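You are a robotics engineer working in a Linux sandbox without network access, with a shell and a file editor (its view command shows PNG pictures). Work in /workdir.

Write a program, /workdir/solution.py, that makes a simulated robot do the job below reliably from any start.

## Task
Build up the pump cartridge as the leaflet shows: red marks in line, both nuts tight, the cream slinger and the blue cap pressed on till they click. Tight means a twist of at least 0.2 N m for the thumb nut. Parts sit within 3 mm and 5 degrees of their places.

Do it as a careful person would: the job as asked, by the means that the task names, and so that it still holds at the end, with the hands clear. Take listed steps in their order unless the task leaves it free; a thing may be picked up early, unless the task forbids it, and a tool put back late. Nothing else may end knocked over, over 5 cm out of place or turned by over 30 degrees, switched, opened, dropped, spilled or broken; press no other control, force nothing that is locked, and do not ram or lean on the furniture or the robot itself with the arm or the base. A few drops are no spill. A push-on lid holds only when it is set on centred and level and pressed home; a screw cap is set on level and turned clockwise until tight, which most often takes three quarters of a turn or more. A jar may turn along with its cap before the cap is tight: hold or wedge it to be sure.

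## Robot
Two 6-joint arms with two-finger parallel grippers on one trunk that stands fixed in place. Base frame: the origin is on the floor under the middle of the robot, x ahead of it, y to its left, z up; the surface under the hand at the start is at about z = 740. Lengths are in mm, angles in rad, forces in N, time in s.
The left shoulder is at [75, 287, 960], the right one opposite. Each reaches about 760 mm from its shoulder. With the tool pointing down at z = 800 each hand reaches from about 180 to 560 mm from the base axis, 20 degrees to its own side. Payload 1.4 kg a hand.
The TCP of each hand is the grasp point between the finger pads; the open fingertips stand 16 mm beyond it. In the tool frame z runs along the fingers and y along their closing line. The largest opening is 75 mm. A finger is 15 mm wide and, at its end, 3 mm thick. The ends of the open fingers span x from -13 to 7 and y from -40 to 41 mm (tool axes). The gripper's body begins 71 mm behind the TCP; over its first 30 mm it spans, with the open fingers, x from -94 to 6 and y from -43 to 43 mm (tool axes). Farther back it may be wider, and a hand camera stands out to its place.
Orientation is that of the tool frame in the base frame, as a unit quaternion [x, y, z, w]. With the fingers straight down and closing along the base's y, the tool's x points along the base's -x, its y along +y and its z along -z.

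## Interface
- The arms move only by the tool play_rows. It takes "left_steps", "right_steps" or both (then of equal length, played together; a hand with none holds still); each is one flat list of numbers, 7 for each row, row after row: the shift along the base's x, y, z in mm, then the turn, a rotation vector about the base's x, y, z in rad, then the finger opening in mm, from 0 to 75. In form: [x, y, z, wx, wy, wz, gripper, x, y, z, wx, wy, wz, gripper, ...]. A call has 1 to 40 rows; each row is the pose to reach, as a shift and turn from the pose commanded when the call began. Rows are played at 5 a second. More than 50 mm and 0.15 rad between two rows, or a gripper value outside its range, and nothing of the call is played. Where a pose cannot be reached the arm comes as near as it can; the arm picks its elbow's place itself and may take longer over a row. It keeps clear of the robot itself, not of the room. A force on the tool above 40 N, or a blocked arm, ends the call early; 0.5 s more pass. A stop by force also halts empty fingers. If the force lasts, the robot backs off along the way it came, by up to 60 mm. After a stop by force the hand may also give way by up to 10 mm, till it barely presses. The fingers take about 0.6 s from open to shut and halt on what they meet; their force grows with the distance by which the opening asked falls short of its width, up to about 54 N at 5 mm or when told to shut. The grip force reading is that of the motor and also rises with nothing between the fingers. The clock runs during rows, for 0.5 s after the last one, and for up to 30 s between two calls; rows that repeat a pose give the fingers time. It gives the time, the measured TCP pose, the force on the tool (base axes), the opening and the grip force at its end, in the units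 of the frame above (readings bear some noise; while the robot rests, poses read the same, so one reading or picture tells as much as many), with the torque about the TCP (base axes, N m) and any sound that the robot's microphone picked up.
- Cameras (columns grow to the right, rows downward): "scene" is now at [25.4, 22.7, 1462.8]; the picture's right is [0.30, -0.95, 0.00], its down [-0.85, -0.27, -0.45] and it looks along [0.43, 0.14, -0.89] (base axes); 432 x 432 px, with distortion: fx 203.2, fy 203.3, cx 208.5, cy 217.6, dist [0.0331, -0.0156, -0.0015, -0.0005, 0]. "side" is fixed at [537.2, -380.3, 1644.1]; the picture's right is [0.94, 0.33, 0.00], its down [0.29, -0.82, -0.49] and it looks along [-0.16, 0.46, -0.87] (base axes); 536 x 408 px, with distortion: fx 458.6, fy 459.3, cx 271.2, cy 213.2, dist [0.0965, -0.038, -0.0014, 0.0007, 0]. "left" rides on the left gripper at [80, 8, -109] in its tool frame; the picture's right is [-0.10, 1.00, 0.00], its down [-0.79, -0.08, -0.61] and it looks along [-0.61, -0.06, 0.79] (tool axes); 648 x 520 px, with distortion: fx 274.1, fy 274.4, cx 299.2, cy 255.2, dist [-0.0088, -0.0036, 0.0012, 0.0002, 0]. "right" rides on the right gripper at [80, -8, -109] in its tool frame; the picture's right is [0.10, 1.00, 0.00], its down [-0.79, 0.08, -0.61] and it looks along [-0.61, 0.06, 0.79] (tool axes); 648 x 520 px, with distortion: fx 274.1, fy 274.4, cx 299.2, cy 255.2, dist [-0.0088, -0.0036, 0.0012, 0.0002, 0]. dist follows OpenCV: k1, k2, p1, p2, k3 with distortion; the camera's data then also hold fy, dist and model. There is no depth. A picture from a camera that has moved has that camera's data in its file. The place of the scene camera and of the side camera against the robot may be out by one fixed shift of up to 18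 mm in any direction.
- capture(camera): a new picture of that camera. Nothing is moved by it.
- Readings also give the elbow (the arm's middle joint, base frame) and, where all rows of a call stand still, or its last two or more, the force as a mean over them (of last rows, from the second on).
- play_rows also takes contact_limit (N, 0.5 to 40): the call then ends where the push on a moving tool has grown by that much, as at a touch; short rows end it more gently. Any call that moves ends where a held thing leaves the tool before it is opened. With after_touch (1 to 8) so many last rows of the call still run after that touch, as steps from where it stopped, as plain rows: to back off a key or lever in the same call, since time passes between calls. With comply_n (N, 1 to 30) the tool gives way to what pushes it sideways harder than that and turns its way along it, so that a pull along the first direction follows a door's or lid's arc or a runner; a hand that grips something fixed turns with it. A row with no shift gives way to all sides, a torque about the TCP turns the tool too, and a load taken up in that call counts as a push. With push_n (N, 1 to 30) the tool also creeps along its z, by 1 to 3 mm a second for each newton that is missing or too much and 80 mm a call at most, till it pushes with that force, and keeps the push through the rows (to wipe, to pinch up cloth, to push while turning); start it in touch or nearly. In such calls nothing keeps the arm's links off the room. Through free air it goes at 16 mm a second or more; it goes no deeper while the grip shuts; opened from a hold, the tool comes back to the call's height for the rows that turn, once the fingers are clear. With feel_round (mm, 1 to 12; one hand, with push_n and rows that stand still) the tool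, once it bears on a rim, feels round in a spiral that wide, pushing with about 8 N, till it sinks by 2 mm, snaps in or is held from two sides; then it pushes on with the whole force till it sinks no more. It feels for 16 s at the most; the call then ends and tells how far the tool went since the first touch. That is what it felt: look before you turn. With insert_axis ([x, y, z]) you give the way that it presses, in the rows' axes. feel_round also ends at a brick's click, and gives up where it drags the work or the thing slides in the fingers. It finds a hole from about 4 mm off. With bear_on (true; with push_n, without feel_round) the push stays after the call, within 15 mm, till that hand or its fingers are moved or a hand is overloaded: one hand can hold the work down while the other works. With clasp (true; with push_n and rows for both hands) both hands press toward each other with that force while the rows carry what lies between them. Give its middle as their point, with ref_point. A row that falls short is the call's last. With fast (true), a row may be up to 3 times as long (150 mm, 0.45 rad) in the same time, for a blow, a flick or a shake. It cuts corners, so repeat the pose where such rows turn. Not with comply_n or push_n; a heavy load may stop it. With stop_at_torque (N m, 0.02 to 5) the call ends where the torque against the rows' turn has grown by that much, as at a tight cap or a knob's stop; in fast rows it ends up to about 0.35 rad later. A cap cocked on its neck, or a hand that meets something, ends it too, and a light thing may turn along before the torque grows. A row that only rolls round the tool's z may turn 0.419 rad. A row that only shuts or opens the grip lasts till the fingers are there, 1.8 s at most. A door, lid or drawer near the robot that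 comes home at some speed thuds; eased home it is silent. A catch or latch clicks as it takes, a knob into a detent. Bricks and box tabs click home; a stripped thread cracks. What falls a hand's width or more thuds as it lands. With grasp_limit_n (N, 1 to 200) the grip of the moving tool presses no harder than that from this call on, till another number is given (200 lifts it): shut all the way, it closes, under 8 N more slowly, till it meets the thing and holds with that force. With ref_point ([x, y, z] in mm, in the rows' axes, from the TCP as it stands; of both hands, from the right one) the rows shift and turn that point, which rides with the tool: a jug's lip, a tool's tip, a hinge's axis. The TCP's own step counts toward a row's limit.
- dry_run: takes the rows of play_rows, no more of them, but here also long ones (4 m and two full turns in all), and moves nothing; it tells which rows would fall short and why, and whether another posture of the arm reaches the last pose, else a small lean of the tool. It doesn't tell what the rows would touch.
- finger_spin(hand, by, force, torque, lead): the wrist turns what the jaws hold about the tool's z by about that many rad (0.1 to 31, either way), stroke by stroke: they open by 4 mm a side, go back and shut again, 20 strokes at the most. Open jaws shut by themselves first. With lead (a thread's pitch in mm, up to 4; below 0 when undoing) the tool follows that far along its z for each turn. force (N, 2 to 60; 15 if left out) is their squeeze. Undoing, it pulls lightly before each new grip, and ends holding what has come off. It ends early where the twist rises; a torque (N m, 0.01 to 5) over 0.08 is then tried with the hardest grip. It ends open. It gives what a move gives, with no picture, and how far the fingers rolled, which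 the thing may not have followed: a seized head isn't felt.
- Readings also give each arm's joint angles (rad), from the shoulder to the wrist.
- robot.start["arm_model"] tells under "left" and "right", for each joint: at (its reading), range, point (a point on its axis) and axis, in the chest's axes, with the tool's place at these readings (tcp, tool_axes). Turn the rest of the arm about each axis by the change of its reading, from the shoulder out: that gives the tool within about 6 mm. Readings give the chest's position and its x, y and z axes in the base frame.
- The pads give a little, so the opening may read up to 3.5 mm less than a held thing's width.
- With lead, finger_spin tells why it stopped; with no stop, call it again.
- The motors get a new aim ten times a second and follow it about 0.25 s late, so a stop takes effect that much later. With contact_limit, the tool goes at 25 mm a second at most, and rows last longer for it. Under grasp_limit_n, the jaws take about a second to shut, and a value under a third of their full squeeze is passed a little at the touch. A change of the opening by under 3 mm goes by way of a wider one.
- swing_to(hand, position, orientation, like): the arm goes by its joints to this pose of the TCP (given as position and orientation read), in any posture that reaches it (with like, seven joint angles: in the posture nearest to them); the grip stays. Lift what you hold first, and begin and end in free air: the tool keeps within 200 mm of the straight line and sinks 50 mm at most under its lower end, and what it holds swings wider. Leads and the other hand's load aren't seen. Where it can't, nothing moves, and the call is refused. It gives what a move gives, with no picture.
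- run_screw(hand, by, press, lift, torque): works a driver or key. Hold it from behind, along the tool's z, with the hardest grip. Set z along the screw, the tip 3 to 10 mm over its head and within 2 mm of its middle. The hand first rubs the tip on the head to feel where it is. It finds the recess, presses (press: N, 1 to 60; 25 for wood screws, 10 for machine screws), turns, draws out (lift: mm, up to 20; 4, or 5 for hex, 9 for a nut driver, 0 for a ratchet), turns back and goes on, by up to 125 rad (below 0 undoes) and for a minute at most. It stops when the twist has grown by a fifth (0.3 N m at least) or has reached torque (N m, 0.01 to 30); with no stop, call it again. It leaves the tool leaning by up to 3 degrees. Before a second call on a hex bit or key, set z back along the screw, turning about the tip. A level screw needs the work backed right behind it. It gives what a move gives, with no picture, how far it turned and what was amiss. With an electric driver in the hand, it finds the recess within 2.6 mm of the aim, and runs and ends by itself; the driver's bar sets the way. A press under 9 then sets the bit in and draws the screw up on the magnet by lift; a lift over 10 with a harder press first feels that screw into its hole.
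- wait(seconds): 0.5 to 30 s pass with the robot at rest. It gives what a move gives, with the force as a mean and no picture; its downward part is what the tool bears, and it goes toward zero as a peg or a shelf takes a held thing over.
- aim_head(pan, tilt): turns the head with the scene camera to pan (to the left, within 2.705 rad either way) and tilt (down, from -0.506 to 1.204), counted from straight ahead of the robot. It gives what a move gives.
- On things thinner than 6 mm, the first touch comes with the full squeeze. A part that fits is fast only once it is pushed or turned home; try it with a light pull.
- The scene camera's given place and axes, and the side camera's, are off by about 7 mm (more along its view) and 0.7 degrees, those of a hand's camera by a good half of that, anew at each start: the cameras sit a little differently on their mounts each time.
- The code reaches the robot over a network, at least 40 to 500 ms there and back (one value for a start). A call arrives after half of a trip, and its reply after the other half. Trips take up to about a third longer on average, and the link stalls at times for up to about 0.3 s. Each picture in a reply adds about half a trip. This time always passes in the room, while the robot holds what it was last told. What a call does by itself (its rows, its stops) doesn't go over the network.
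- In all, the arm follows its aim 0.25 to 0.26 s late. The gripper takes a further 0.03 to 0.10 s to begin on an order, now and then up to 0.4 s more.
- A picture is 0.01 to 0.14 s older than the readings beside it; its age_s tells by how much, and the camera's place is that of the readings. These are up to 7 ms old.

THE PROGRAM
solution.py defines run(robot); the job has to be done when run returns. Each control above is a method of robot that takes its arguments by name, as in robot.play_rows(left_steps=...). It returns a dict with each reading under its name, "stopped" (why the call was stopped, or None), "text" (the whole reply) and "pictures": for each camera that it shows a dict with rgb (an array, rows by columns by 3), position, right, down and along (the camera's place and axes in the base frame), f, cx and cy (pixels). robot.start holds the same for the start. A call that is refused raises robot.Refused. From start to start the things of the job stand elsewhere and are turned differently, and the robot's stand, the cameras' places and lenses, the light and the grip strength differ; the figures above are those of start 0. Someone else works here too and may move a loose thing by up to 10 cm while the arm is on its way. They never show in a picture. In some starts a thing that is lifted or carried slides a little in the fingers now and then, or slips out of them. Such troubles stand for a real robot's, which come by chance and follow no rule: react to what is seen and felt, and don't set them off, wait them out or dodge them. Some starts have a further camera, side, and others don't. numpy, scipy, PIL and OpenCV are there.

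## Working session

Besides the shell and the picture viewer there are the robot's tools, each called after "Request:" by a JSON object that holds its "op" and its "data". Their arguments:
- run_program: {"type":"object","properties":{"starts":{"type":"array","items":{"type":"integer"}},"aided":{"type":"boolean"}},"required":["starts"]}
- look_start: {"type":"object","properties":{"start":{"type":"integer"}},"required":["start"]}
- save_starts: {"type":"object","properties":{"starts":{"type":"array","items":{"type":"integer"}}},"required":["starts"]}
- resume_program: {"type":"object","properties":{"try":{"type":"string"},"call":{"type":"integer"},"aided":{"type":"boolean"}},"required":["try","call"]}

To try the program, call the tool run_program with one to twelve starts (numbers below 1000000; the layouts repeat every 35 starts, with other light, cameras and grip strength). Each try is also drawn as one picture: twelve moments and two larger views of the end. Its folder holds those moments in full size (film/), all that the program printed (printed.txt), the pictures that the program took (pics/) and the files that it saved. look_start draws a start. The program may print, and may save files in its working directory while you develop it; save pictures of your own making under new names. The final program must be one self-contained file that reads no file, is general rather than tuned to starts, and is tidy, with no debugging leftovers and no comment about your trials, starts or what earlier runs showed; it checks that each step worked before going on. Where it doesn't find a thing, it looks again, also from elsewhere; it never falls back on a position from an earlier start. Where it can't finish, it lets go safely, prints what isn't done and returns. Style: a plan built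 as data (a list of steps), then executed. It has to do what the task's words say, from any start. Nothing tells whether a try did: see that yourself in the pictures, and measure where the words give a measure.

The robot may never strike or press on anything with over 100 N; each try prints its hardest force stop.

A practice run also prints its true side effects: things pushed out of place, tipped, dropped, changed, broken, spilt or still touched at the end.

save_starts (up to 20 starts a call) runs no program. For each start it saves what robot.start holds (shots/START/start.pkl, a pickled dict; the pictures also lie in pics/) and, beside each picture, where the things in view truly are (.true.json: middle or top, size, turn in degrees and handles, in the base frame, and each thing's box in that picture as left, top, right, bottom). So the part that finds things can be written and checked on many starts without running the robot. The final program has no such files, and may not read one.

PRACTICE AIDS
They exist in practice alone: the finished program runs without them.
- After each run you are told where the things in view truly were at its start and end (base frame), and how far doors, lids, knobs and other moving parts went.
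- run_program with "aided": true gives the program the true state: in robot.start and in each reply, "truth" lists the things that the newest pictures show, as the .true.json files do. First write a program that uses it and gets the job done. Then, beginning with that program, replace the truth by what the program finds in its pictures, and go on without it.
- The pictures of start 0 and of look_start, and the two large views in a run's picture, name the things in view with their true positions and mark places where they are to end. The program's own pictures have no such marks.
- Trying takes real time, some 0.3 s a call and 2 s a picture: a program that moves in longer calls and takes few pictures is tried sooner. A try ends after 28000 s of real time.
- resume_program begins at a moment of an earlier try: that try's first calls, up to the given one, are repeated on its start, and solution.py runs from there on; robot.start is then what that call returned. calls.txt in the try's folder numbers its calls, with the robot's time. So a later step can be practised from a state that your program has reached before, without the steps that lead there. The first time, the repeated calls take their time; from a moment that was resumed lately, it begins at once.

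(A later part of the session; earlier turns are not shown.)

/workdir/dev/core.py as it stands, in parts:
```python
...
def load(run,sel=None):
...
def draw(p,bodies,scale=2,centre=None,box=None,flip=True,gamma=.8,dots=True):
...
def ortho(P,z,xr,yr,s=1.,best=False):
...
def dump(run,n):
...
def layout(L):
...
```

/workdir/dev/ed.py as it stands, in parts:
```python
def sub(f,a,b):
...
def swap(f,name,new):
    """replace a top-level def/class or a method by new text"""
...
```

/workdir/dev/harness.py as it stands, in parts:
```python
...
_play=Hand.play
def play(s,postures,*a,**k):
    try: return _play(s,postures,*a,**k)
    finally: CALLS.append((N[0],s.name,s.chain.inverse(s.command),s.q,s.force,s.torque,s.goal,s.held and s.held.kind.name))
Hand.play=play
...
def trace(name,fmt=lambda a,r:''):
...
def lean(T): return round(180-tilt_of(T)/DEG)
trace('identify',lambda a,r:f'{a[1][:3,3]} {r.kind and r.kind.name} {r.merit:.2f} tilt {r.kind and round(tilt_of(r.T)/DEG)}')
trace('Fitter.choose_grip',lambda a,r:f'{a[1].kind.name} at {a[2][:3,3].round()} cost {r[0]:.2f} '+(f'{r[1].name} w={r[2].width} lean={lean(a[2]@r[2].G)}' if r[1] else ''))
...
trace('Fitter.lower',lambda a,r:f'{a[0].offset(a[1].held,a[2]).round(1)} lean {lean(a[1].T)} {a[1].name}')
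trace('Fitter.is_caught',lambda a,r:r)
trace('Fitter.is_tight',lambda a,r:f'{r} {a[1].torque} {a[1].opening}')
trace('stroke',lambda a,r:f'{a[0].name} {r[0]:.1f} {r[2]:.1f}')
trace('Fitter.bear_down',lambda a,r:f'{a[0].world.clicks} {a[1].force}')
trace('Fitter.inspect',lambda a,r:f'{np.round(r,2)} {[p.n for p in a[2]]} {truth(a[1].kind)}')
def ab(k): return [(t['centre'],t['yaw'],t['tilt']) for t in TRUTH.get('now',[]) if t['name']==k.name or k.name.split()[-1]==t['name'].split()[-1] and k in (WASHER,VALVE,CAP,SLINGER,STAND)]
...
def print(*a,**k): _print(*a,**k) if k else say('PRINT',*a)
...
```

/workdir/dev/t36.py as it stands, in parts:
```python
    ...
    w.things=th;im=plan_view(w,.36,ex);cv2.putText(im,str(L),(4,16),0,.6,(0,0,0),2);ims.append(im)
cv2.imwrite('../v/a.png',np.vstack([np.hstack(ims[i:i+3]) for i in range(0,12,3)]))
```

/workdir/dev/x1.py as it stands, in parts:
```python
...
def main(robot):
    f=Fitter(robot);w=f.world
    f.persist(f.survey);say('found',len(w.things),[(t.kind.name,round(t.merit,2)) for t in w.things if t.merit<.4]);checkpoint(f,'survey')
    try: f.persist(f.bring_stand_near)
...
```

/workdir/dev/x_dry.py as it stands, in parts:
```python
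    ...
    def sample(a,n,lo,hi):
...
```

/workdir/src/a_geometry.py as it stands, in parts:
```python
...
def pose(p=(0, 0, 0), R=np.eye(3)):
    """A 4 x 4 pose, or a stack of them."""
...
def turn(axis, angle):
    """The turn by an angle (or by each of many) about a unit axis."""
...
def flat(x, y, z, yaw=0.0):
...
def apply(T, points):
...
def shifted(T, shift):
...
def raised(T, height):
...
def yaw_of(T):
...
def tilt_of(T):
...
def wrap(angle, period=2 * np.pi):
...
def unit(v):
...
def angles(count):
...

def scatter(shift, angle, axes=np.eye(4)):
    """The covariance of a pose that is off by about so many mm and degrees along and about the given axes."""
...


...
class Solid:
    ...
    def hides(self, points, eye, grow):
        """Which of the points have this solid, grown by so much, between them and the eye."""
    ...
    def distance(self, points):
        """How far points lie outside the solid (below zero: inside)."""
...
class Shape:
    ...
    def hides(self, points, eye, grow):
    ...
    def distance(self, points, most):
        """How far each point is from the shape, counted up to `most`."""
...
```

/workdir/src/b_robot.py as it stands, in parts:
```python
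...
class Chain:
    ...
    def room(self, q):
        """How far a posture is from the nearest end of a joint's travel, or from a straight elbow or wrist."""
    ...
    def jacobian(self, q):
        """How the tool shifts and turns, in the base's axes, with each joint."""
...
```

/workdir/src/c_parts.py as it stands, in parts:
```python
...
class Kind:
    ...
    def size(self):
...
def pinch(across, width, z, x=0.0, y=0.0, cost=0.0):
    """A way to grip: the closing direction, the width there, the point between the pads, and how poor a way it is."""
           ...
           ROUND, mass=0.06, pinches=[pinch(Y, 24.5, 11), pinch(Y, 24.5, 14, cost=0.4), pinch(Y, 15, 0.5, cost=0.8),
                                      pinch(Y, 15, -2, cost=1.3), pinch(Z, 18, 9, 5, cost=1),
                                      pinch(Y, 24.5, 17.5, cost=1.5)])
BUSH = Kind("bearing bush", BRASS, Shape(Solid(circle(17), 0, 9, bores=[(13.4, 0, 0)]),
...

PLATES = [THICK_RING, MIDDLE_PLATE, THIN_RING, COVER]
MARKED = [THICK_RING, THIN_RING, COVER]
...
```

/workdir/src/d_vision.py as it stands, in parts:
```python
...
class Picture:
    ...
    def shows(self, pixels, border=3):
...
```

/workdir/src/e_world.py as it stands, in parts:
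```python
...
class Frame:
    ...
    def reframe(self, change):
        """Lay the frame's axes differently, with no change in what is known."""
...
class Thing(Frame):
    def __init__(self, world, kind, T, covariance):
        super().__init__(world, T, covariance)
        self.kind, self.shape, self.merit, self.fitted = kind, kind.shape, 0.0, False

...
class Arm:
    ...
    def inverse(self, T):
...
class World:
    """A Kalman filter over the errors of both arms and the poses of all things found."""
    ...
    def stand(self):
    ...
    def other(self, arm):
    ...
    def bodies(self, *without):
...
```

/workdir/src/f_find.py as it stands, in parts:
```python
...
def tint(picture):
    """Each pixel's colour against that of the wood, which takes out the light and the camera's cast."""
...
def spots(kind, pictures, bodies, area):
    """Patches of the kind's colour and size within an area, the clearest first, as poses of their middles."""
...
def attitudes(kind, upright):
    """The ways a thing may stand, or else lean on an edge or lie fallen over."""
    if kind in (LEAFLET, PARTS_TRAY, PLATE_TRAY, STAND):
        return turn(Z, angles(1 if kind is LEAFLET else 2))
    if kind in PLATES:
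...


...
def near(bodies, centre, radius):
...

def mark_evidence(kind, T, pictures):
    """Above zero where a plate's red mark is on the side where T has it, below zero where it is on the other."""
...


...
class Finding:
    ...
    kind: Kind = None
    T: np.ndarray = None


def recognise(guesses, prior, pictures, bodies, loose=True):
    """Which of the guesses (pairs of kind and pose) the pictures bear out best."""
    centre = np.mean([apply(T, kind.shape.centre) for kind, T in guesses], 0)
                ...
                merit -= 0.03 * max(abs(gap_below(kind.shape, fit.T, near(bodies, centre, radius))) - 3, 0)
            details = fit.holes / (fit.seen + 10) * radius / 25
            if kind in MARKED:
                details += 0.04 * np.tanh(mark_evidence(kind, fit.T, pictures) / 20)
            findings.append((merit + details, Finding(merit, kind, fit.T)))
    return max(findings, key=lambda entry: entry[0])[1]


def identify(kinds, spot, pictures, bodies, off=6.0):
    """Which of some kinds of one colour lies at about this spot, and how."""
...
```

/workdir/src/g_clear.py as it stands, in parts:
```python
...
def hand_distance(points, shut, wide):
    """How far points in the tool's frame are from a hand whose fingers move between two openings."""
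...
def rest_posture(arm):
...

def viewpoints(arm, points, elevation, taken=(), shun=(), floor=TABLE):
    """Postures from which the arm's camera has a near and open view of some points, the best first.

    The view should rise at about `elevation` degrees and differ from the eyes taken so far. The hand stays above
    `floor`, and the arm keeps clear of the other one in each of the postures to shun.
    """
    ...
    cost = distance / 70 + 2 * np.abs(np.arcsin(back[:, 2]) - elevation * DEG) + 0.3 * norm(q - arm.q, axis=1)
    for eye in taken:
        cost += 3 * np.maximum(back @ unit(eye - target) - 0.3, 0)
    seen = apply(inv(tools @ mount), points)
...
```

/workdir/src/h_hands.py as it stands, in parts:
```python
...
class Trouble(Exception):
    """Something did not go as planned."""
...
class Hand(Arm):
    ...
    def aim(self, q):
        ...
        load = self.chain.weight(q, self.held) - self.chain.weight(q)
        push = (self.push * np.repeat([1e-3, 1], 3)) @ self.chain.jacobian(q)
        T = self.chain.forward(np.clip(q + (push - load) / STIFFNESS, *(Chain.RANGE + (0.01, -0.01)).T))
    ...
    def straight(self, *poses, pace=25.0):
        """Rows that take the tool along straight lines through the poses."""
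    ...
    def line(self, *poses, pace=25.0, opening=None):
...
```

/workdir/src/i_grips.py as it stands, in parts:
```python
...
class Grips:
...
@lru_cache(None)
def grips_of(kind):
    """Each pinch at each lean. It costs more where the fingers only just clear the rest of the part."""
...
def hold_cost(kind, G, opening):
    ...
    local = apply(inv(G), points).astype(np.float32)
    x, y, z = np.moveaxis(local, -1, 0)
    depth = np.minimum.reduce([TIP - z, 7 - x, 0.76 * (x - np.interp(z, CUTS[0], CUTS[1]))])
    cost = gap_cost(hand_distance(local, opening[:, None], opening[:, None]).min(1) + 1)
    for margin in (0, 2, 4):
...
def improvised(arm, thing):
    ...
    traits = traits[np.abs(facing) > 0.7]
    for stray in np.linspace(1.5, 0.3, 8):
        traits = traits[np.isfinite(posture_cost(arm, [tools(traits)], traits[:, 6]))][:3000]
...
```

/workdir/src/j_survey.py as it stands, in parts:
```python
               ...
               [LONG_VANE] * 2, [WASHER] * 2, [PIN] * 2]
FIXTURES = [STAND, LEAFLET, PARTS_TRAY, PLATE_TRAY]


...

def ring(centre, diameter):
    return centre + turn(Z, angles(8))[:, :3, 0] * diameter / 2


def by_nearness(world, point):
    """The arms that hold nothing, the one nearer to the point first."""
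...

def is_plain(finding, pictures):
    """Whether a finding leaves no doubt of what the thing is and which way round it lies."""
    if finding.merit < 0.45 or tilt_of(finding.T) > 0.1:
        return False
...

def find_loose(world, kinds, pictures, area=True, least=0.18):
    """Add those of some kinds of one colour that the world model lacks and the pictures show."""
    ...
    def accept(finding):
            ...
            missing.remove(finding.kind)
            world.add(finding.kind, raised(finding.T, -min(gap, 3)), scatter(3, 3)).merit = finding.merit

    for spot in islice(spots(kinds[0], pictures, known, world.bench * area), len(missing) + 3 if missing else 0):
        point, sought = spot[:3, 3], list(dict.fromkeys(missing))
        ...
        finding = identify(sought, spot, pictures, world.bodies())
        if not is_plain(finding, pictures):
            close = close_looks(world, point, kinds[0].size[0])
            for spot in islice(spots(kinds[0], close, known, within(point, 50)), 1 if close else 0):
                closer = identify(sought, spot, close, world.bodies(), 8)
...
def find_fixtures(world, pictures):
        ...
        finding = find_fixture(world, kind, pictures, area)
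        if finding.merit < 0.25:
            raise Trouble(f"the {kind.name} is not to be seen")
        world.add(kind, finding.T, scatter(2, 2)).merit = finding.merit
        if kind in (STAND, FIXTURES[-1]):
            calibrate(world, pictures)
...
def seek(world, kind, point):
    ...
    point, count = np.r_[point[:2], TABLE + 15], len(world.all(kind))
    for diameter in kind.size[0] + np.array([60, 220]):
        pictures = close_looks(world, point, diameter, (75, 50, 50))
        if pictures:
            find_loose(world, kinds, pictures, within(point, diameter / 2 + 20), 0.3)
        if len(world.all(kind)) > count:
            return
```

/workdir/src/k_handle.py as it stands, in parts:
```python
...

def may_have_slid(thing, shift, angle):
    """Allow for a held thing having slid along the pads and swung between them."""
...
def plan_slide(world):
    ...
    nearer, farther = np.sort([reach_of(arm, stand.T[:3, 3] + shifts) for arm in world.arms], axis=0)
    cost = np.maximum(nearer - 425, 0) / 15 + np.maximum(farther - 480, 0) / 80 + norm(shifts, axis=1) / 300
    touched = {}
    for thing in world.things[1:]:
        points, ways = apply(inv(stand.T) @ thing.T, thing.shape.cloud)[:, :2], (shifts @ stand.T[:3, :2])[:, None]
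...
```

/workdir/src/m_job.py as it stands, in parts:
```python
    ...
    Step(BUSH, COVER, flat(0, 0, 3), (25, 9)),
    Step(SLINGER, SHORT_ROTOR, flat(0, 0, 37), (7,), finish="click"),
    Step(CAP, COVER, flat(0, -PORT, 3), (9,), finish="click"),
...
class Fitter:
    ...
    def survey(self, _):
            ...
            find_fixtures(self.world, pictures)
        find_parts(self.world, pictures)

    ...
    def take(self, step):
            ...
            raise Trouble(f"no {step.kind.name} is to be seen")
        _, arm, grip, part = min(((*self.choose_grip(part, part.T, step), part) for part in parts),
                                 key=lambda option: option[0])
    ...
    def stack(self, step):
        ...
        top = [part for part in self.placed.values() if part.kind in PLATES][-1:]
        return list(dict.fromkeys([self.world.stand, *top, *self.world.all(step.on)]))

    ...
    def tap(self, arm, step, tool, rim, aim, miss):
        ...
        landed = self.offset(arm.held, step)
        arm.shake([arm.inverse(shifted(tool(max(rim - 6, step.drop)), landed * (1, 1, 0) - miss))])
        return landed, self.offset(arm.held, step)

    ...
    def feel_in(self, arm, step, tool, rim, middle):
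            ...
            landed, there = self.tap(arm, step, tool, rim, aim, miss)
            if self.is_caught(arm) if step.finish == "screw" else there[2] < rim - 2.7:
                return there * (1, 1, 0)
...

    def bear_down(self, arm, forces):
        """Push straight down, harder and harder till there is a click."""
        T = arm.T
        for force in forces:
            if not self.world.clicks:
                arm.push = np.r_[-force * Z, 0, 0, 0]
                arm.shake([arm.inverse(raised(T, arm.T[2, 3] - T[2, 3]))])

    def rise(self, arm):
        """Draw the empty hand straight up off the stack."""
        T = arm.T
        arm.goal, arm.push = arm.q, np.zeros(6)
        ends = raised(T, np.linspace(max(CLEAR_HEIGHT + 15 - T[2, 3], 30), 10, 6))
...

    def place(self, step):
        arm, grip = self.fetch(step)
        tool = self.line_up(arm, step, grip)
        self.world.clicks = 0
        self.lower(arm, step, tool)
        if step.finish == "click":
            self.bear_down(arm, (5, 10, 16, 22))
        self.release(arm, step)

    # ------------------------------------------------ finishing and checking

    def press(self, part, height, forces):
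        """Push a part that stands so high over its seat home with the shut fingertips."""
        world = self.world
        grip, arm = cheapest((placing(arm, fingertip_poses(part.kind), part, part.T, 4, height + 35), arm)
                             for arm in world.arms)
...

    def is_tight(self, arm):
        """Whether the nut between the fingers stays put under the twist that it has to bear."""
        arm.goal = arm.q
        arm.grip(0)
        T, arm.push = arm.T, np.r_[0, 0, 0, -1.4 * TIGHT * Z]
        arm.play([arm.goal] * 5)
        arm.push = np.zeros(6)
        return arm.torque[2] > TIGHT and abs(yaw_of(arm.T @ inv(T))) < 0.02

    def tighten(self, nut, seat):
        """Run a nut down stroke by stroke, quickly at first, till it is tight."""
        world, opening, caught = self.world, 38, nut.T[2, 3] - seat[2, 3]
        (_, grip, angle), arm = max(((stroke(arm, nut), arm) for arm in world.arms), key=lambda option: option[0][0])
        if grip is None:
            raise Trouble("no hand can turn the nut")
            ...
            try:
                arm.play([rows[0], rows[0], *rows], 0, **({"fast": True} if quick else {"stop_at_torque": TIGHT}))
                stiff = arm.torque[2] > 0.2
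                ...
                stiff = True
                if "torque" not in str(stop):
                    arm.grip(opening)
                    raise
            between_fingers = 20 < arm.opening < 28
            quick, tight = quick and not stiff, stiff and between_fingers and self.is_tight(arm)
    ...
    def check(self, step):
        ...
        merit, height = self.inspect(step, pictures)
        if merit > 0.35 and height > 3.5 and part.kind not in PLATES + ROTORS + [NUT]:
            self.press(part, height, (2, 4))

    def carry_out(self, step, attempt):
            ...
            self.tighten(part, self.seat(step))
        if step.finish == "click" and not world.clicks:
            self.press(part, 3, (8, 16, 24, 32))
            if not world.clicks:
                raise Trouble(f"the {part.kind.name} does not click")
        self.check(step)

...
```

```bash
cd /workdir/dev; cat > e4.py <<'E'
from ed import *
swap('i','grips_of','''
def pad_depth(points):
    """How far points in the tool's frame lie inside the fingers' outline, seen along the closing line."""
    x, z = points[..., 0], points[..., 2]
    return np.minimum.reduce([TIP - z, 7 - x, 0.76 * (x - np.interp(z, CUTS[0], CUTS[1]))])


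@lru_cache(None)
def grips_of(kind):
    """Each pinch at each lean. It costs more where the pads only just reach the part or clear the rest of it."""
    found = []
    for across, width, middle, cost in kind.pinches:
        along = X if across[2] else -Z
        square = pose(middle, np.c_[np.cross(across, along), across, along])
        G = (square @ turn(Z, angles(2))[:, None] @ turn(Y, LEANS) @ pose(-PAD)).reshape(-1, 4, 4)
        points = apply(inv(G), kind.shape.cloud)
        shut, clear, wide = (hand_distance(points, width + least, width + most).min(1)
                             for least, most in ((0, 6), (6, 7), (0, 16)))
        depth = np.where(np.abs(points[..., 1]) > width / 2 - 1, pad_depth(points), 0).max(1)
        opening = np.minimum(width + np.where(wide > -0.5, 16, 7), WIDEST)
        costs = cost + 1.5 * np.maximum(2.4 - clear, 0) + np.maximum(3.5 - depth, 0)
        found += [(G[k], width, opening[k], costs[k]) for k in np.flatnonzero(shut > -0.5)]
    return Grips(*(np.array(column, float) for column in zip(*found))).turned(kind)
''')
sub('i','''    x, y, z = np.moveaxis(local, -1, 0)
    depth = np.minimum.reduce([TIP - z, 7 - x, 0.76 * (x - np.interp(z, CUTS[0], CUTS[1]))])
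''','''    y, depth = local[..., 1], pad_depth(local)
''')
sub('c','pinch(Y, 15, -2, cost=1.3), pinch(Z, 18, 9, 5, cost=1),\n                                      pinch(Y, 24.5, 17.5, cost=1.5)])','pinch(Y, 15, -2, cost=1), pinch(Y, 15, -3.5, cost=1.3),\n                                      pinch(Z, 18, 9, 5, cost=1), pinch(Y, 24.5, 17.5, cost=1.5)])')
sub('k','''    touched = {}
''','''    cost += np.maximum(330 - stand.T[0, 3] - shifts[:, 0], 0) / 15
    touched = {}
''')
sub('k','np.maximum(farther - 480, 0) / 80 + norm(shifts, axis=1) / 300','np.maximum(farther - 480, 0) / 120 + norm(shifts, axis=1) / 250')

sub('m','''        arm.shake([arm.inverse(shifted(tool(max(rim - 6, step.drop)), landed * (1, 1, 0) - miss))])
''','''        deeper = shifted(tool(max(rim - 6, step.drop)), landed * (1, 1, 0) - miss) @ arm.held.local
        wiggle = (0, 0.04, 0.04, -0.04, -0.04, 0) if miss.any() and step.kind.alike < ROUND else (0,)
        arm.shake(arm.inverse(deeper @ turn(Z, wiggle) @ inv(arm.held.local)))
''')
swap('m','Fitter.is_caught','''
    def start_thread(self, arm):
        """Turn the held nut a little while bearing on it, till it stays on its stud against a light pull."""
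        nut, G = arm.held.T, inv(arm.held.local)
        turns = np.linspace(0, 0.5, 5)
        for _ in range(3):
            forth, back = (arm.inverse(raised(nut, -2) @ turn(Z, way * turns) @ G) for way in (-1, 1))
            forth, back = (q[np.minimum.accumulate(arm.chain.room(q)) > 0] for q in (forth, back))
            arm.push = np.r_[-3 * Z, 0, 0, 0]
            arm.shake([arm.q, *back, *back[::-1], *forth])
            T, arm.push = arm.T, np.zeros(6)
            arm.shake(arm.straight(raised(T, 9), pace=5))
            caught = arm.T[2, 3] - T[2, 3] < 4.5
            arm.shake([arm.inverse(T)])
            if caught:
                return
        raise Trouble("the thumb nut's thread does not catch")
''')
sub('m','''            if self.is_caught(arm) if step.finish == "screw" else there[2] < rim - 2.7:''','''            if there[2] < rim - (1.6 if step.finish == "screw" else 2.7):''')
swap('m','Fitter.bear_down','''
    def bear_down(self, arm, forces):
        """Push straight down, harder and harder till there is a click, then ease off."""
        T, clicks = arm.T, self.world.clicks
        for force in forces:
            if self.world.clicks <= clicks:
                arm.push = np.r_[-force * Z, 0, 0, 0]
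                arm.shake([arm.inverse(raised(T, arm.T[2, 3] - T[2, 3]))])
        arm.push = np.outer(np.linspace(0.9, 0.1, 10), arm.push)
        arm.play([arm.goal] * 10)
        arm.push = np.zeros(6)
''')
swap('m','Fitter.place','''
    def place(self, step):
        arm, grip = self.fetch(step)
        tool, clicks = self.line_up(arm, step, grip), self.world.clicks
        try:
            self.lower(arm, step, tool)
            if step.finish == "screw":
                self.start_thread(arm)
            if step.finish == "click" and self.world.clicks == clicks:
                self.bear_down(arm, (6, 11, 16, 22))
        except Trouble:
            if self.world.clicks <= clicks:
                raise
        self.release(arm, step)
''')
swap('m','Fitter.is_tight','''
    def is_tight(self, arm):
        """Whether the nut between the fingers bears the twist that it has to."""
        arm.goal, T = arm.q, arm.T
        for _ in range(4):
            arm.push[5] -= TIGHT + 0.08 - min(arm.torque[2], TIGHT) if arm.push[5] or arm.torque[2] < 0 else TIGHT
            arm.grip(0)
            if arm.torque[2] > TIGHT:
                return True
            if abs(yaw_of(arm.T @ inv(T))) > 0.05:
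                break
        arm.push = np.zeros(6)
        return False
''')
sub('m','{"stop_at_torque": TIGHT}','{"stop_at_torque": 0.2}')
sub('m','''                if "torque" not in str(stop):''','''                if "torque" not in str(stop) and "held thing" not in str(stop):''')
sub('m','''        arm.goal = arm.q
        arm.grip(opening)
        self.rise(arm)
        if not tight''','''        arm.grip(opening)
        self.rise(arm)
        if not tight''')
sub('m','''        if merit > 0.35 and height > 3.5 and part.kind not in PLATES + ROTORS + [NUT]:
            self.press(part, height, (2, 4))
''','''        if merit > 0.35 and height > (6 if part.kind is WASHER else 4) and step.drop and not step.finish:
            self.press(part, height, (2, 4))

    def make_fast(self):
        """Press on the parts that click in, till a click has been heard for each."""
        parts = [part for step, part in self.placed.items() if step.finish == "click"]
        for part in reversed(parts):
            if self.world.clicks < len(parts):
                self.press(part, 3, (8, 16, 24))
        if self.world.clicks < len(parts):
            raise Trouble(f"the {parts[-1].kind.name} does not click")
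''')
sub('m','''        if step.finish == "click" and not world.clicks:
            self.press(part, 3, (8, 16, 24, 32))
            if not world.clicks:
                raise Trouble(f"the {part.kind.name} does not click")
        self.check(step)''','''        self.make_fast()
        self.check(step)''')
sub('m','''        return list(dict.fromkeys([self.world.stand, *top, *self.world.all(step.on)]))''','''        under = self.world.all(step.on) + [part for part in self.placed.values() if part.kind is BUSH]
        return list(dict.fromkeys([self.world.stand, *top, *under]))''')
sub('m','Step(SLINGER, SHORT_ROTOR, flat(0, 0, 37), (7,), finish="click")','Step(SLINGER, BUSH, flat(0, 0, 18), (7,), finish="click")')
sub('m','''        under = self.world.all(step.on) + [part for part in self.placed.values() if part.kind is BUSH]
        return list(dict.fromkeys([self.world.stand, *top, *under]))''','''        return list(dict.fromkeys([self.world.stand, *top, *self.world.all(step.on)]))''')
sub('harness.py',"trace('Fitter.is_caught',lambda a,r:r)","trace('Fitter.start_thread',lambda a,r:f'{a[1].held.T[2,3]-838:.1f}')\ntrace('improvised',lambda a,r:f'{a[1].kind.name} '+(f'{r.cost[0]:.1f} open {r.opening[0]:.0f} lean {lean(a[1].T@r.G[0])} at {apply(r.G[0],PAD).round()} across {r.G[0][:3,1].round(1)}' if len(r) else ''))")
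sub('harness.py',"""    try: return _play(s,postures,*a,**k)
""","""    g=s.goal
    try: return _play(s,postures,*a,**k)
    except Stopped as e:
        if 'torque grew' not in str(e) and 'held thing' not in str(e): pickle.dump((s,g,postures),open(f'stop_{N[0]:04d}.pkl','wb'))
        raise
""")
E
python e4.py; grep -h "slinger" ../runs/028*/log.txt | grep -E "identify|seek" | cut -c1-150; for r in 130 138 131; do echo $r; grep "see . slinger" ../runs/028_start$r/log.txt | awk '{printf "%s ",$1}'; done
```

```text
  99 identify [360.   37.5 749. ] slinger 0.76 tilt 0 [0.0s]
  83 identify [222.5  10.  762. ] slinger 0.58 tilt 91 [0.4s]
  89 identify [220.  10. 762.] slinger 0.36 tilt 87 [0.4s]
 944 identify [395.  55. 762.] slinger 0.46 tilt 88 [0.3s]
 950 identify [395.   52.5 762. ] slinger 0.43 tilt 89 [0.4s]
 950 seek slinger [(array([394.,  51., 752.]), 89)] true [] [2.2s]
  57 identify [ 232.5 -310.   749. ] slinger 0.78 tilt 0 [0.0s]
  81 identify [615.   22.5 762. ] slinger 0.69 tilt 0 [0.0s]
  71 identify [512.5  92.5 749. ] slinger 0.66 tilt 0 [0.0s]
  57 identify [ 317.5 -215.   749. ] slinger 0.71 tilt 0 [0.0s]
  45 identify [590.   17.5 749. ] slinger 0.79 tilt 0 [0.0s]
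 758 identify [245.   42.5 775. ] slinger -0.08 tilt 61 [0.5s]
 764 identify [207.5  35.  749. ] slinger -0.14 tilt 0 [0.5s]
 770 seek slinger [] true [] [4.1s]
 802 identify [612.5 127.5 749. ] slinger 0.79 tilt 0 [0.0s]
  96 identify [ 525.  -297.5  749. ] slinger 0.70 tilt 0 [0.0s]
  93 identify [297.5   7.5 749. ] slinger 0.72 tilt 0 [0.1s]
  65 identify [500.  -52.5 749. ] slinger 0.63 tilt 1 [0.0s]
 979 identify [445.  462.5 762. ] slinger 0.54 tilt 179 [0.3s]
 985 identify [445. 460. 762.] slinger 0.42 tilt 0 [0.4s]
 985 seek slinger [(array([445., 459., 761.]), 0)] true [([441.0, 462.0, 761.0], 172.0, 180)] [2.2s]
  51 identify [ 382.5 -335.   749. ] slinger 0.67 tilt 0 [0.0s]
  67 identify [ 230.  -242.5  749. ] slinger 0.70 tilt 0 [0.0s]
130
868 870 875 879 879 904 908 908 952 954 959 961 963 971 975 975 138
905 907 912 916 916 941 945 945 987 989 995 999 999 131
856 858 864 868 868 
```

```bash
cd /workdir/dev; python - <<'E'
from ed import *
sub('h','push = (self.push * np.repeat([1e-3, 1], 3)) @ self.chain.jacobian(q)','push = np.einsum("...i,...ij->...j", self.push * np.repeat([1e-3, 1], 3), self.chain.jacobian(q))')
from core import *
ims=[]
for r,ns in (('130',(868,870,879,952,954,959,961,963,971,975)),('138',(905,907,912,916,987,989,999)),('131',(856,858,864,868))):
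    for n in ns:
        p=dump(f'028*{r}',n);T=dict(p.things)['slinger'];im=draw(p,[],2.2,apply(T,SLINGER.shape.centre),80);cv2.putText(im,f'{r} {n} {unit(p.T[:3,3]-T[:3,3])@T[:3,2]:.1f}',(2,12),0,.45,(0,0,255));ims.append(im)
cv2.imwrite('../v/a.png',np.vstack([np.hstack(ims[i:i+7]) for i in (0,7,14)]))
E
```

```text
(no output)
```

View /workdir/v/a.png

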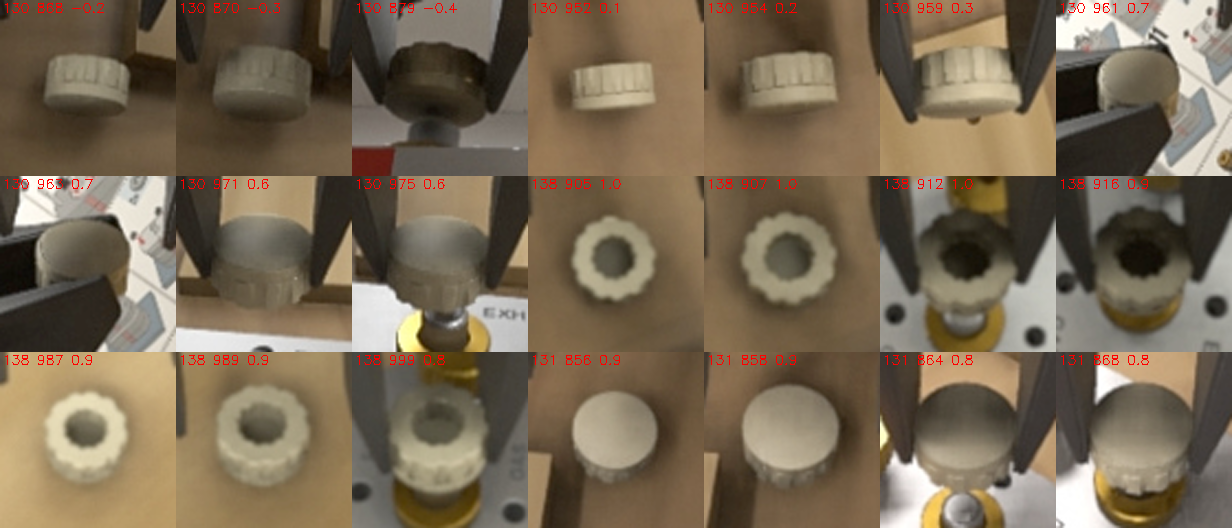

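```bash
cd /workdir/dev; cat > e5.py <<'E'
from ed import *
swap('j','ring','')
sub('a','''def scatter(''','''def ring(centre, diameter):
    return centre + turn(Z, angles(8))[:, :3, 0] * diameter / 2


def scatter(''')
swap('f','redness','''
def showing(points, normal, pictures, bodies):
    """Each picture that shows these points of a face, with their pixels and the square pixels to a square mm."""
    for picture in pictures:
        eye, pixels, middle = picture.T[:3, 3], picture.pixels(points), points.mean(0)
        screens = [(*body, 3) for body in picture.grippers] + [(*body, -2) for body in near(bodies, middle, 40)]
        hidden = any(shape.hides(apply(inv(T), points), apply(inv(T), eye), grow).any() for shape, T, grow in screens)
        if picture.shows(pixels).all() and not hidden:
            scale = picture.focal[0] / picture.distance(middle)
            yield picture, pixels[None], max(unit(eye - middle) @ normal - 0.15, 0) * scale ** 2


def redness(kind, T, pictures, bodies):
    """How much red the pictures show where a plate at T has its mark, in square pixels; below zero for none."""
    mark = apply(T, [[x, -30, z] for x in (-2, 0, 2) for z in np.array([0.3, 0.5, 0.7]) * kind.size[2]])
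    total = 0.0
    for picture, pixels, scale in showing(mark, -T[:3, 1], pictures, bodies):
        red = sample(cv2.dilate(np.float32(tint(picture)[..., 0]), np.ones((3, 3))), pixels)
        total += (np.clip(red / 20, 0, 1).mean() - 0.4) * 8 * kind.size[2] * scale
    return total


def hollowness(_, T, pictures, bodies):
    """How much of a dark hole they show where the slinger has its socket, in square pixels; below zero for none."""
    total = 0.0
    for picture, pixels, scale in showing(apply(T, np.r_[ring(0, 5), ring(0, 17)]), -T[:3, 2], pictures, bodies):
        middle, edge = np.median(sample(picture.rgb, pixels).mean(2).reshape(2, -1), axis=1) + 5
        total += (np.clip((1 - middle / edge) / 0.2, 0, 1) - 0.5) * 80 * scale
    return total


# For the parts whose outline hardly tells which way round they lie: the sign, its face, and the turn to the other way.
SIGNS = dict.fromkeys(MARKED, (redness, -Y, turn(Z, np.pi))) | {SLINGER: (hollowness, -Z, SLINGER.end_for_end)}
''')
swap('f','mark_evidence','''
def way_round(kind, T, pictures, bodies):
    """Above zero as far as the pictures show a part's sign where T has it, below zero if they show it opposite."""
    if kind not in SIGNS:
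        return 0.0
    sign, _, flip = SIGNS[kind]
    return sign(kind, T, pictures, bodies) - sign(kind, T @ flip, pictures, bodies)
''')
sub('f','''    T: np.ndarray = None


def recognise''','''    T: np.ndarray = None
    proof: float = 0.0


def recognise''')
sub('f','''            details = fit.holes / (fit.seen + 10) * radius / 25
            if kind in MARKED:
                details += 0.04 * np.tanh(mark_evidence(kind, fit.T, pictures) / 20)
            findings.append((merit + details, Finding(merit, kind, fit.T)))''','''            proof = way_round(kind, fit.T, pictures, bodies)
            details = fit.holes / (fit.seen + 10) * radius / 25 + 0.04 * np.tanh(proof / 20)
            findings.append((merit + details, Finding(merit, kind, fit.T, proof)))''')
swap('j','is_plain','')
sub('j','if not is_plain(finding, pictures):','if finding.merit < 0.45 or tilt_of(finding.T) > 0.1:')
sub('j','''            world.add(finding.kind, raised(finding.T, -min(gap, 3)), scatter(3, 3)).merit = finding.merit''','''            world.add(finding.kind, raised(finding.T, -min(gap, 3)), scatter(3, 3)).proof = finding.proof''')
sub('j','''        world.add(kind, finding.T, scatter(2, 2)).merit = finding.merit
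        if kind in''','''        world.add(kind, finding.T, scatter(2, 2))
        if kind in''')
sub('e','self.kind, self.shape, self.merit, self.fitted = kind, kind.shape, 0.0, False','self.kind, self.shape, self.fitted = kind, kind.shape, False\n        self.proof = 0.0  # how much the pictures so far speak for its lying this way round')
swap('j','find_parts','''
def find_nested(world, kind, pictures):
    """Add the parts of a kind that stand in the parts tray's holders, looking closely where the pictures don't do."""
    def recognised(pictures):
        return recognise([(kind, tray.T @ nest)], scatter((1.5, 1.5, 0.5), 1), pictures, world.bodies(), False)

    tray, = world.all(PARTS_TRAY)
    for nest in NESTS.get(kind, ()):
        point = apply(tray.T @ nest, kind.shape.centre)
        if len(world.all(kind)) < 2 and all(norm(thing.centre - point) > 20 for thing in world.all(kind)):
            finding = recognised(pictures)
            if finding.merit < 0.35:
                finding = recognised(close_looks(world, point, 20, (45, 45)))
            if finding.merit > 0.25:
                world.add(kind, finding.T, scatter(2, 2))


def find_parts(world, pictures):
    for kind in NESTS:
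        find_nested(world, kind, pictures)
    for kinds in LOOSE_PARTS:
        find_loose(world, kinds, pictures)
''')
sub('j','''    for diameter in kind.size[0] + np.array([60, 220]):
        pictures = close_looks(world, point, diameter, (75, 50, 50))
        if pictures:
            find_loose(world, kinds, pictures, within(point, diameter / 2 + 20), 0.3)
        if len(world.all(kind)) > count:
            return
''','''    find_nested(world, kind, [])
    for diameter in kind.size[0] + np.array([60, 220]):
        pictures = len(world.all(kind)) == count and close_looks(world, point, diameter, (75, 50, 50))
        if pictures:
            find_loose(world, kinds, pictures, within(point, diameter / 2 + 20), 0.3)
''')
sub('j','''    for spot in islice(spots(kinds[0], pictures, known, world.bench * area), len(missing) + 3 if missing else 0):''','''    for spot in islice(spots(kinds[0], pictures, known, work_area(world) & area), len(missing) + 3 if missing else 0):''')
sub('j','known, within(point, 50)), 1 if','known, work_area(world) & within(point, 50)), 1 if')
sub('j','''def find_loose(''','''def work_area(world):
    """The cells of the grid that lie on the bench, in an arm's reach and not under the leaflet."""
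    leaflet, = world.all(LEAFLET)
    x, y, _ = np.moveaxis(apply(inv(leaflet.T), GRID), -1, 0)
    beside = (x < -leaflet.kind.size[0] / 2 - 10) | (np.abs(y) > leaflet.kind.size[1] / 2 + 15)
    return world.bench & beside & np.any([within(arm.chain.points[0], 770) for arm in world.arms], axis=0)


def find_loose(''')
sub('g','def viewpoints(arm, points, elevation, taken=(), shun=(), floor=TABLE):','def viewpoints(arm, points, elevation, taken=(), shun=(), floor=TABLE, along=np.zeros(3)):')
sub('g','''    The view should rise at about `elevation` degrees and differ from the eyes taken so far. The hand stays above
    `floor`, and the arm keeps clear of the other one in each of the postures to shun.''','''    The view should rise at about `elevation` degrees, differ from the eyes taken so far and, if a line is given, run
    along it. The hand stays above `floor`, and the arm keeps clear of the other one in each of the postures to shun.''')
sub('g','''    for eye in taken:
        cost +=''','''    cost -= 5 * np.abs(back @ along)
    for eye in taken:
        cost +=''')
sub('k','''def may_have_slid(''','''def tell_way_round(world, thing):
    """Look at a part's sign till it is plain which way round the part lies."""
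    (_, face, flip), eyes = SIGNS[thing.kind], []
    for elevation, arm in product((45, 30), by_nearness(world, thing.centre)):
        if abs(thing.proof) < 40:
            world.other(arm).make_room(thing.centre)
            picture = arm.look_at(ring(thing.centre, 60), elevation, taken=eyes, along=thing.T[:3, :3] @ face)
            if sighted(world, picture, thing):
                eyes.append(picture.T[:3, 3])
                thing.proof += way_round(thing.kind, thing.T, [picture], world.bodies(thing))
    if thing.proof < 0:
        thing.reframe(flip)
        thing.proof *= -1


def may_have_slid(''')
sub('m','''        _, arm, grip, part = min(''','''        if step.kind in SIGNS:
            tell_way_round(world, parts[0])
        _, arm, grip, part = min(''')
sub('harness.py',"tilt {r.kind and round(tilt_of(r.T)/DEG)}')","tilt {r.kind and round(tilt_of(r.T)/DEG)} proof {r.proof:.0f}')\ntrace('tell_way_round',lambda a,r:f'{a[1].proof:.0f} {yaw_of(a[1].T)/DEG:.0f} tilt {tilt_of(a[1].T)/DEG:.0f} true {ab(a[1].kind)}')\ntrace('find_nested',lambda a,r:f'{a[1].name} {len(a[0].all(a[1]))}')")
for f in ('x_full.py','x1.py'): sub(f,",[(t.kind.name,round(t.merit,2)) for t in w.things if t.merit<.4]","")
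open('core.py','a').write('''
def pictures_of(run,ns):
    d=glob.glob(f'/workdir/runs/{run}')[0];C=pickle.load(open(d+'/calls.pkl','rb'));w=World(None);P=[]
    for n in ns:
        if not os.path.exists(f'{d}/d/{n:04d}.jpg'): continue
        p=dump(run,n);last={c[1]:c[3] for c in C if c[0]<n};gr=pickle.load(open(f'{d}/d/{n:04d}.pkl','rb'))[6]
        p.postures=[(last.get(a.name,rest_posture(a)),g[0]) for a,g in zip(w.arms,gr)];p.arm=w.arms[int(norm(gr[0][1][:3,3]-p.T[:3,3])>norm(gr[1][1][:3,3]-p.T[:3,3]))];P.append(p)
    return w,P
''')
E
python e5.py; cat > t39.py <<'E'
from core import *
for r,ns in (('130',(868,870,879,952,954,959,961,963,971,975)),('138',(905,907,912,916,987,989,999)),('131',(856,858,864,868))):
    print(r,[round(way_round(SLINGER,dict(p.things)['slinger'],[p],[])) for p in (dump(f'028*{r}',n) for n in ns)])
for s in range(129,141):
    w,P=pictures_of(f'028*{s}',range(34));t0=time.time()
    try: find_fixtures(w,P)
    except Trouble as e: print(s,e);continue
    L=layout(s%35);tray,=w.all(PARTS_TRAY);out=[]
    for kind,nests in NESTS.items(): out+=[round(recognise([(kind,tray.T@n)],scatter((1.5,1.5,.5),1),P,w.bodies(),False).merit,2) for n in nests+[nests[0]@pose((25,0,0))]]
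    pr=[]
    for k in SIGNS:
        t=L.all(k)[0];f=identify([k],flat(*(t.centre+w.stand.T[:3,3]-L.stand.T[:3,3]),yaw_of(t.T)),P,w.bodies());pr.append(round(f.proof*np.sign((f.T[:3,:3]@SIGNS[k][1])@(t.T[:3,:3]@SIGNS[k][1]))) if f.kind else None)
    print(s,[(round(norm(a.centre-b.centre)),round(wrap(yaw_of(a.T)-yaw_of(b.T))/DEG)) for a,b in zip(w.things,L.things)],np.array(out),pr,flush=True)
E
python t39.py
```

```text
130 [-2, -2, 0, 0, 0, 0, 0, 0, 0, 63]
138 [-79, -101, -123, -122, -71, -90, 0]
131 [74, 89, 110, 109]
129 [(6, 0), (3, 0), (4, 0), (7, 0)] [0.46 0.43 0.13 0.4  0.38 0.03 0.53 0.48 0.05] [88, 1, 27, 40]
130 [(8, 0), (11, 0), (16, 0), (3, 0)] [0.44 0.45 0.05 0.4  0.22 0.03 0.52 0.45 0.04] [43, 0, 34, 0]
131 [(1, 0), (9, 0), (2, 0), (4, 0)] [0.5  0.44 0.08 0.43 0.47 0.02 0.52 0.54 0.03] [62, 1, 14, 40]
132 [(7, 0), (14, 1), (7, 0), (5, 0)] [0.43 0.52 0.11 0.49 0.51 0.04 0.5  0.53 0.02] [42, 82, 32, 70]
133 [(5, 0), (27, 0), (4, 0), (10, 0)] [0.36 0.44 0.08 0.35 0.38 0.04 0.5  0.49 0.01] [53, 0, 24, 118]
134 [(4, 0), (11, 1), (5, 0), (2, 0)] [0.45 0.47 0.07 0.42 0.46 0.02 0.54 0.45 0.02] [86, 12, 14, 92]
135 [(11, 0), (18, 0), (11, 0), (13, 0)] [0.43 0.42 0.07 0.27 0.25 0.03 0.3  0.26 0.04] [18, 34, 11, 61]
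136 the parts tray is not to be seen
137 [(6, 0), (5, 0), (12, 0), (8, 0)] [0.46 0.47 0.09 0.45 0.32 0.01 0.65 0.58 0.03] [31, 0, 13, 98]
138 [(7, 0), (13, 0), (10, 0), (9, 0)] [0.53 0.49 0.04 0.42 0.42 0.01 0.47 0.27 0.02] [32, 30, 30, -129]
139 [(8, 0), (13, 0), (6, 0), (11, 0)] [0.43 0.4  0.08 0.43 0.37 0.02 0.52 0.43 0.04] [15, 29, 27, 31]
140 [(5, 0), (14, 0), (8, 0), (43, 1)] [0.54 0.45 0.04 0.47 0.45 0.03 0.48 0.37 0.03] [0, 41, 23, 44]
```

```bash
cd /workdir/dev; python - <<'E'
from ed import *
sub('j','if finding.merit < 0.35:\n                finding = recognised(close','if finding.merit < 0.25:\n                finding = recognised(close')
sub('k','abs(thing.proof) < 40','abs(thing.proof) < 20')
E
cat > t40.py <<'E'
import core
from core import *
ims=[];_i=core.identify
def idn(*a,**k):
    r=_i(*a,**k);print(a[0][0].name,a[1][:2,3],round(yaw_of(a[1])/DEG),len(a[2]),round(r.merit,2),r.kind and r.T[:3,3].round());return r
core.identify=idn
for s in (136,140):
    w,P=pictures_of(f'028*{s}',range(34))
    try: find_fixtures(w,P)
    except Trouble as e: print(s,e)
    L=layout(s%35);print([(t.T[:2,3].round(),round(yaw_of(t.T)/DEG)) for t in L.things[:4]])
    im=ortho(P,753,(200,900),(-400,800),1.8,True)
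    for t in w.things: c=apply(t.T,t.shape.solids[0].high);cv2.polylines(im,[np.int32(np.c_[800-c[:,1],900-c[:,0]]/1.8)],True,(0,255,0))
    ims.append(im)
cv2.imwrite('../v/a.png',np.hstack(ims))
E
python t40.py
```

```text
stand [605. 210.] 84 1 0.29 [611. 231. 738.]
stand [605. 210.] 84 1 0.32 [613. 208. 738.]
stand [605. 210.] 84 1 0.21 [600. 212. 738.]
stand [675. 200.] 80 1 0.22 [675. 225. 737.]
stand [675. 200.] 80 1 0.15 [656. 209. 737.]
stand [675. 200.] 80 1 0.2 [669. 187. 737.]
stand [550.  217.5] 84 1 0.21 [575. 236. 738.]
stand [550.  217.5] 84 1 0.21 [575. 217. 738.]
stand [550.  217.5] 84 1 0.23 [573. 229. 738.]
stand [572.5 165. ] -40 1 0.12 [580. 140. 738.]
stand [572.5 165. ] -40 1 0.14 [597. 158. 738.]
stand [572.5 165. ] -40 1 0.22 [591. 192. 738.]
leaflet [ 345.  -517.5] 68 15 -0.94 None
leaflet [867.5 320. ] -70 15 0.23 [899. 318. 740.]
leaflet [920.  337.5] -70 15 0.26 [938. 341. 740.]
leaflet [907.5 232.5] 76 15 0.27 [908. 245. 740.]
parts tray [ 525. -140.] 1 15 0.21 [ 515. -142.  740.]
parts tray [545.  502.5] 84 15 0.22 [546. 496. 740.]
parts tray [612.5 495. ] 84 15 0.19 [613. 493. 739.]
parts tray [ 582.5 -142.5] -2 15 0.22 [ 567. -141.  739.]
136 the parts tray is not to be seen
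[(array([606., 229.]), -8), (array([847., 197.]), -7), (array([ 540., -123.]), 1), (array([544., 482.]), -3)]
stand [395.   62.5] -17 1 0.72 [391.  70. 734.]
leaflet [692.5  92.5] -5 15 0.46 [716.  96. 740.]
parts tray [ 405. -195.] -2 15 0.59 [ 403. -193.  741.]
plate tray [407.5 382.5] -4 15 0.42 [407. 384. 739.]
[(array([396.,  71.]), -15), (array([702.,  93.]), -6), (array([ 398., -192.]), -3), (array([443., 356.]), -5)]
```

View /workdir/v/a.png

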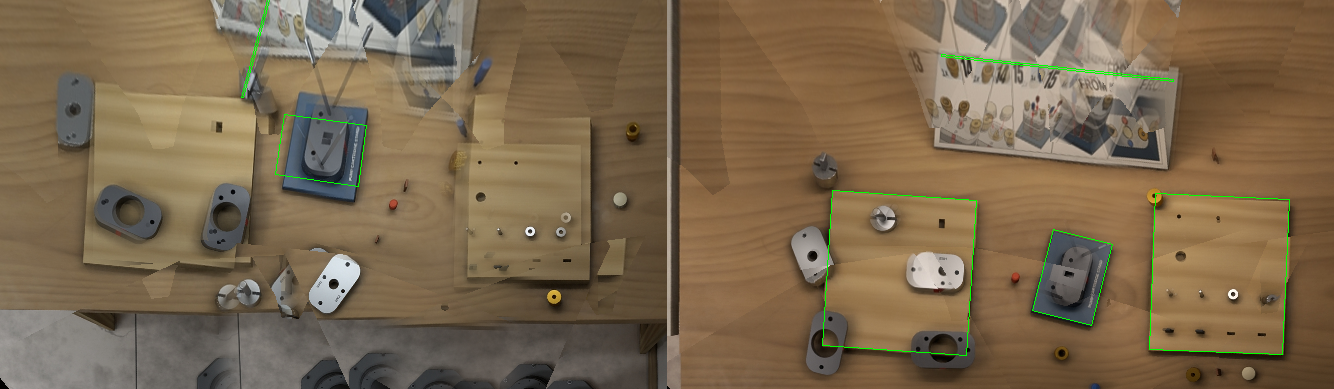

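```bash
cd /workdir/dev; python - <<'E'
from ed import *
sub('f','''    if kind in (LEAFLET, PARTS_TRAY, PLATE_TRAY, STAND):
        return turn(Z, angles(1 if kind is LEAFLET else 2))''','''    if kind in FIXTURES:
        return turn(Z, angles({LEAFLET: 1, STAND: 24}.get(kind, 4)))''')
sub('j','FIXTURES = [STAND, LEAFLET, PARTS_TRAY, PLATE_TRAY]\n','')
sub('c','PLATES = [THICK','FIXTURES = [STAND, LEAFLET, PARTS_TRAY, PLATE_TRAY]\nPLATES = [THICK')
sub('i','np.linspace(1.5, 0.3, 8)','np.linspace(1.8, 0.3, 14)')
E
(python t40.py > a.log &  python t33.py /tmp/i.pkl 3 4 9 12 15 22 28 31 34; wait; cat a.log); cat mock.py | head -60
```

```text
stand [605. 210.] 84 1 0.38 [626. 211. 739.]
stand [605. 210.] 84 1 0.39 [626. 225. 739.]
stand [605. 210.] 84 1 0.44 [590. 205. 737.]
stand [675. 200.] 80 1 0.32 [647. 209. 738.]
stand [675. 200.] 80 1 0.46 [636. 224. 738.]
stand [675. 200.] 80 1 0.21 [641. 180. 738.]
stand [550.  217.5] 84 1 0.21 [575. 236. 738.]
stand [550.  217.5] 84 1 0.21 [575. 217. 738.]
stand [550.  217.5] 84 1 0.31 [565. 211. 737.]
stand [572.5 165. ] -40 1 0.18 [594. 186. 737.]
stand [572.5 165. ] -40 1 0.14 [593. 171. 738.]
stand [572.5 165. ] -40 1 0.32 [592. 199. 738.]
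leaflet [817.5 192.5] -9 15 0.58 [823. 182. 742.]
parts tray [ 537.5 -120. ] 1 15 0.48 [ 534. -121.  742.]
plate tray [535. 485.] -4 15 0.47 [536. 484. 743.]
[(array([606., 229.]), -8), (array([847., 197.]), -7), (array([ 540., -123.]), 1), (array([544., 482.]), -3)]
stand [395.   62.5] -17 1 0.72 [391.  70. 734.]
leaflet [692.5  92.5] -5 15 0.46 [716.  96. 740.]
parts tray [ 405. -195.] -2 15 0.59 [ 403. -193.  741.]
plate tray [407.5 382.5] -4 15 0.42 [407. 384. 739.]
[(array([396.,  71.]), -15), (array([702.,  93.]), -6), (array([ 398., -192.]), -3), (array([443., 356.]), -5)]
"""dev: a perfect robot without pictures, to shake out errors in the logic"""
import core,os,sys
os.makedirs('/tmp/mock',exist_ok=True);os.chdir('/tmp/mock')
exec('''
class R:
    Refused=KeyError
def play(s,postures,opening=None,**o):
    postures=np.array(postures)
    if np.isnan(postures).any(): raise Trouble("nan")
    s.aim(postures);CNT[0]+=1;CNT[1]+=len(postures)*.2+.8
    if opening is not None: s.asked=opening
    s.q=s.goal=postures[-1];s.opening=max(s.asked,W[0] if s.asked==0 else 0) if not s.held else s.width
    s.torque=-s.push[3:]+(0,0,.3*('stop_at_torque' in o));s.world.clicks+=s.push[2]<-23
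Hand.play=play;W=[0];CNT=[0,0]
class Pic: pass
def look(s):
    p=Pic();p.arm=s;p.T=s.camera.T;return p
Hand.look=look
World.sight=lambda s,p,a,f,sh,least=0:Fit(f.T,0,60,100)
_c=close_on
def close_on(a,t,g): W[0]=g.width;_c(a,t,g);W[0]=24;print(a.name[0]+str(round(g.width)),end=' ')
World.lose=lambda s,t:t.kind is STAND or print('LOSE',end=' ')
Fitter.inspect=lambda *a:(.5,0);Fitter.is_caught=lambda *a:True
_w=Hand.way_to
def way_to(s,q,o=None):
    try: return _w(s,q,o)
    except Trouble:
        o=s.world.other(s);print([(s.forward(x)[:3,3].round(),x,arm_gap(s,x,40).round(),mutual_gap(s,x,o,o.q).round(),body_gap(hand_balls(s,x,40),s.world.obstacles()).round()) for x in (s.goal,q)]);raise
Hand.way_to=way_to
def tr(n):
    g=globals()[n]
    def f(*a): print(n,end=' ');return g(*a)
    globals()[n]=f
for n in ('pass_on','set_down','slide_stand'): tr(n)
_la=Hand.look_at
def look_at(s,pts,*a,**k):
    p=_la(s,pts,*a,**k)
    if p is None or norm(p.T[:3,3]-pts[0])>320: print('NOVIEW' if p is None else 'far',end=' ')
    return p
Hand.look_at=look_at
ATTEMPTS=1
for r in sys.argv[1:]:
    w=pickle.load(open(f'/workdir/dev/sv{r}.pkl','rb'))[0];f=Fitter.__new__(Fitter);f.world=w;f.placed={};w.lost=[];w.clicks=0;CNT[:]=0,0;t0=time.time()
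    for a in w.arms: a.q=a.goal=rest_posture(a);a.opening=30;a.stay();a.width=0
    print('\\n##',r,int(r)%35,w.stand.centre.round(),end=' ')
    try: f.persist(f.bring_stand_near)
    except Trouble as e: print('GAVE UP',e,end=' ')
    print(w.stand.centre.round(),end=' ')
    for k,st in enumerate(PLAN):
        if all(t.fitted for t in w.all(st.kind)): t=w.add(st.kind,f.seat(st),scatter(1,1));t.fitted=True;continue
        print(f'|{k+1}',end=' ')
        try: f.persist(f.carry_out,st)
        except Trouble as e:
            print('GAVE UP',e,end=' ')
            if st not in f.placed: t=w.holder.held if w.holder else [t for t in w.all(st.kind) if not t.fitted][0];t.reset(f.seat(st),scatter(1,1));t.fitted=True
            for a in w.arms: a.held=None;a.q=a.goal=rest_posture(a)
    f.persist(f.leave);print(np.round(CNT),round(time.time()-t0),flush=True)
''',core.__dict__)Traceback (most recent call last):
  File "/workdir/dev/t33.py", line 13, in <module>
    print(L,t.kind.name,'r',round(reach_of(a,t.centre)),f'cost {g.cost-MAKESHIFT:.1f} hold {hold_cost(t.kind,g.G[None],gs.opening[:1])[0]:.1f} gap {hand_gap(T[None],g.opening-12,g.opening,w.obstacles(t))[0]:.1f} open {g.opening:.0f} lean {180-tilt_of(T)/DEG:.0f} roll {np.arcsin(T[2,1])/DEG:.0f}',apply(g.G,PAD).round(),g.G[:3,1].round(1),f'{t0:.0f}s',flush=True)
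                                                                       ^^^^^^^^^
NameError: name 'MAKESHIFT' is not defined
```

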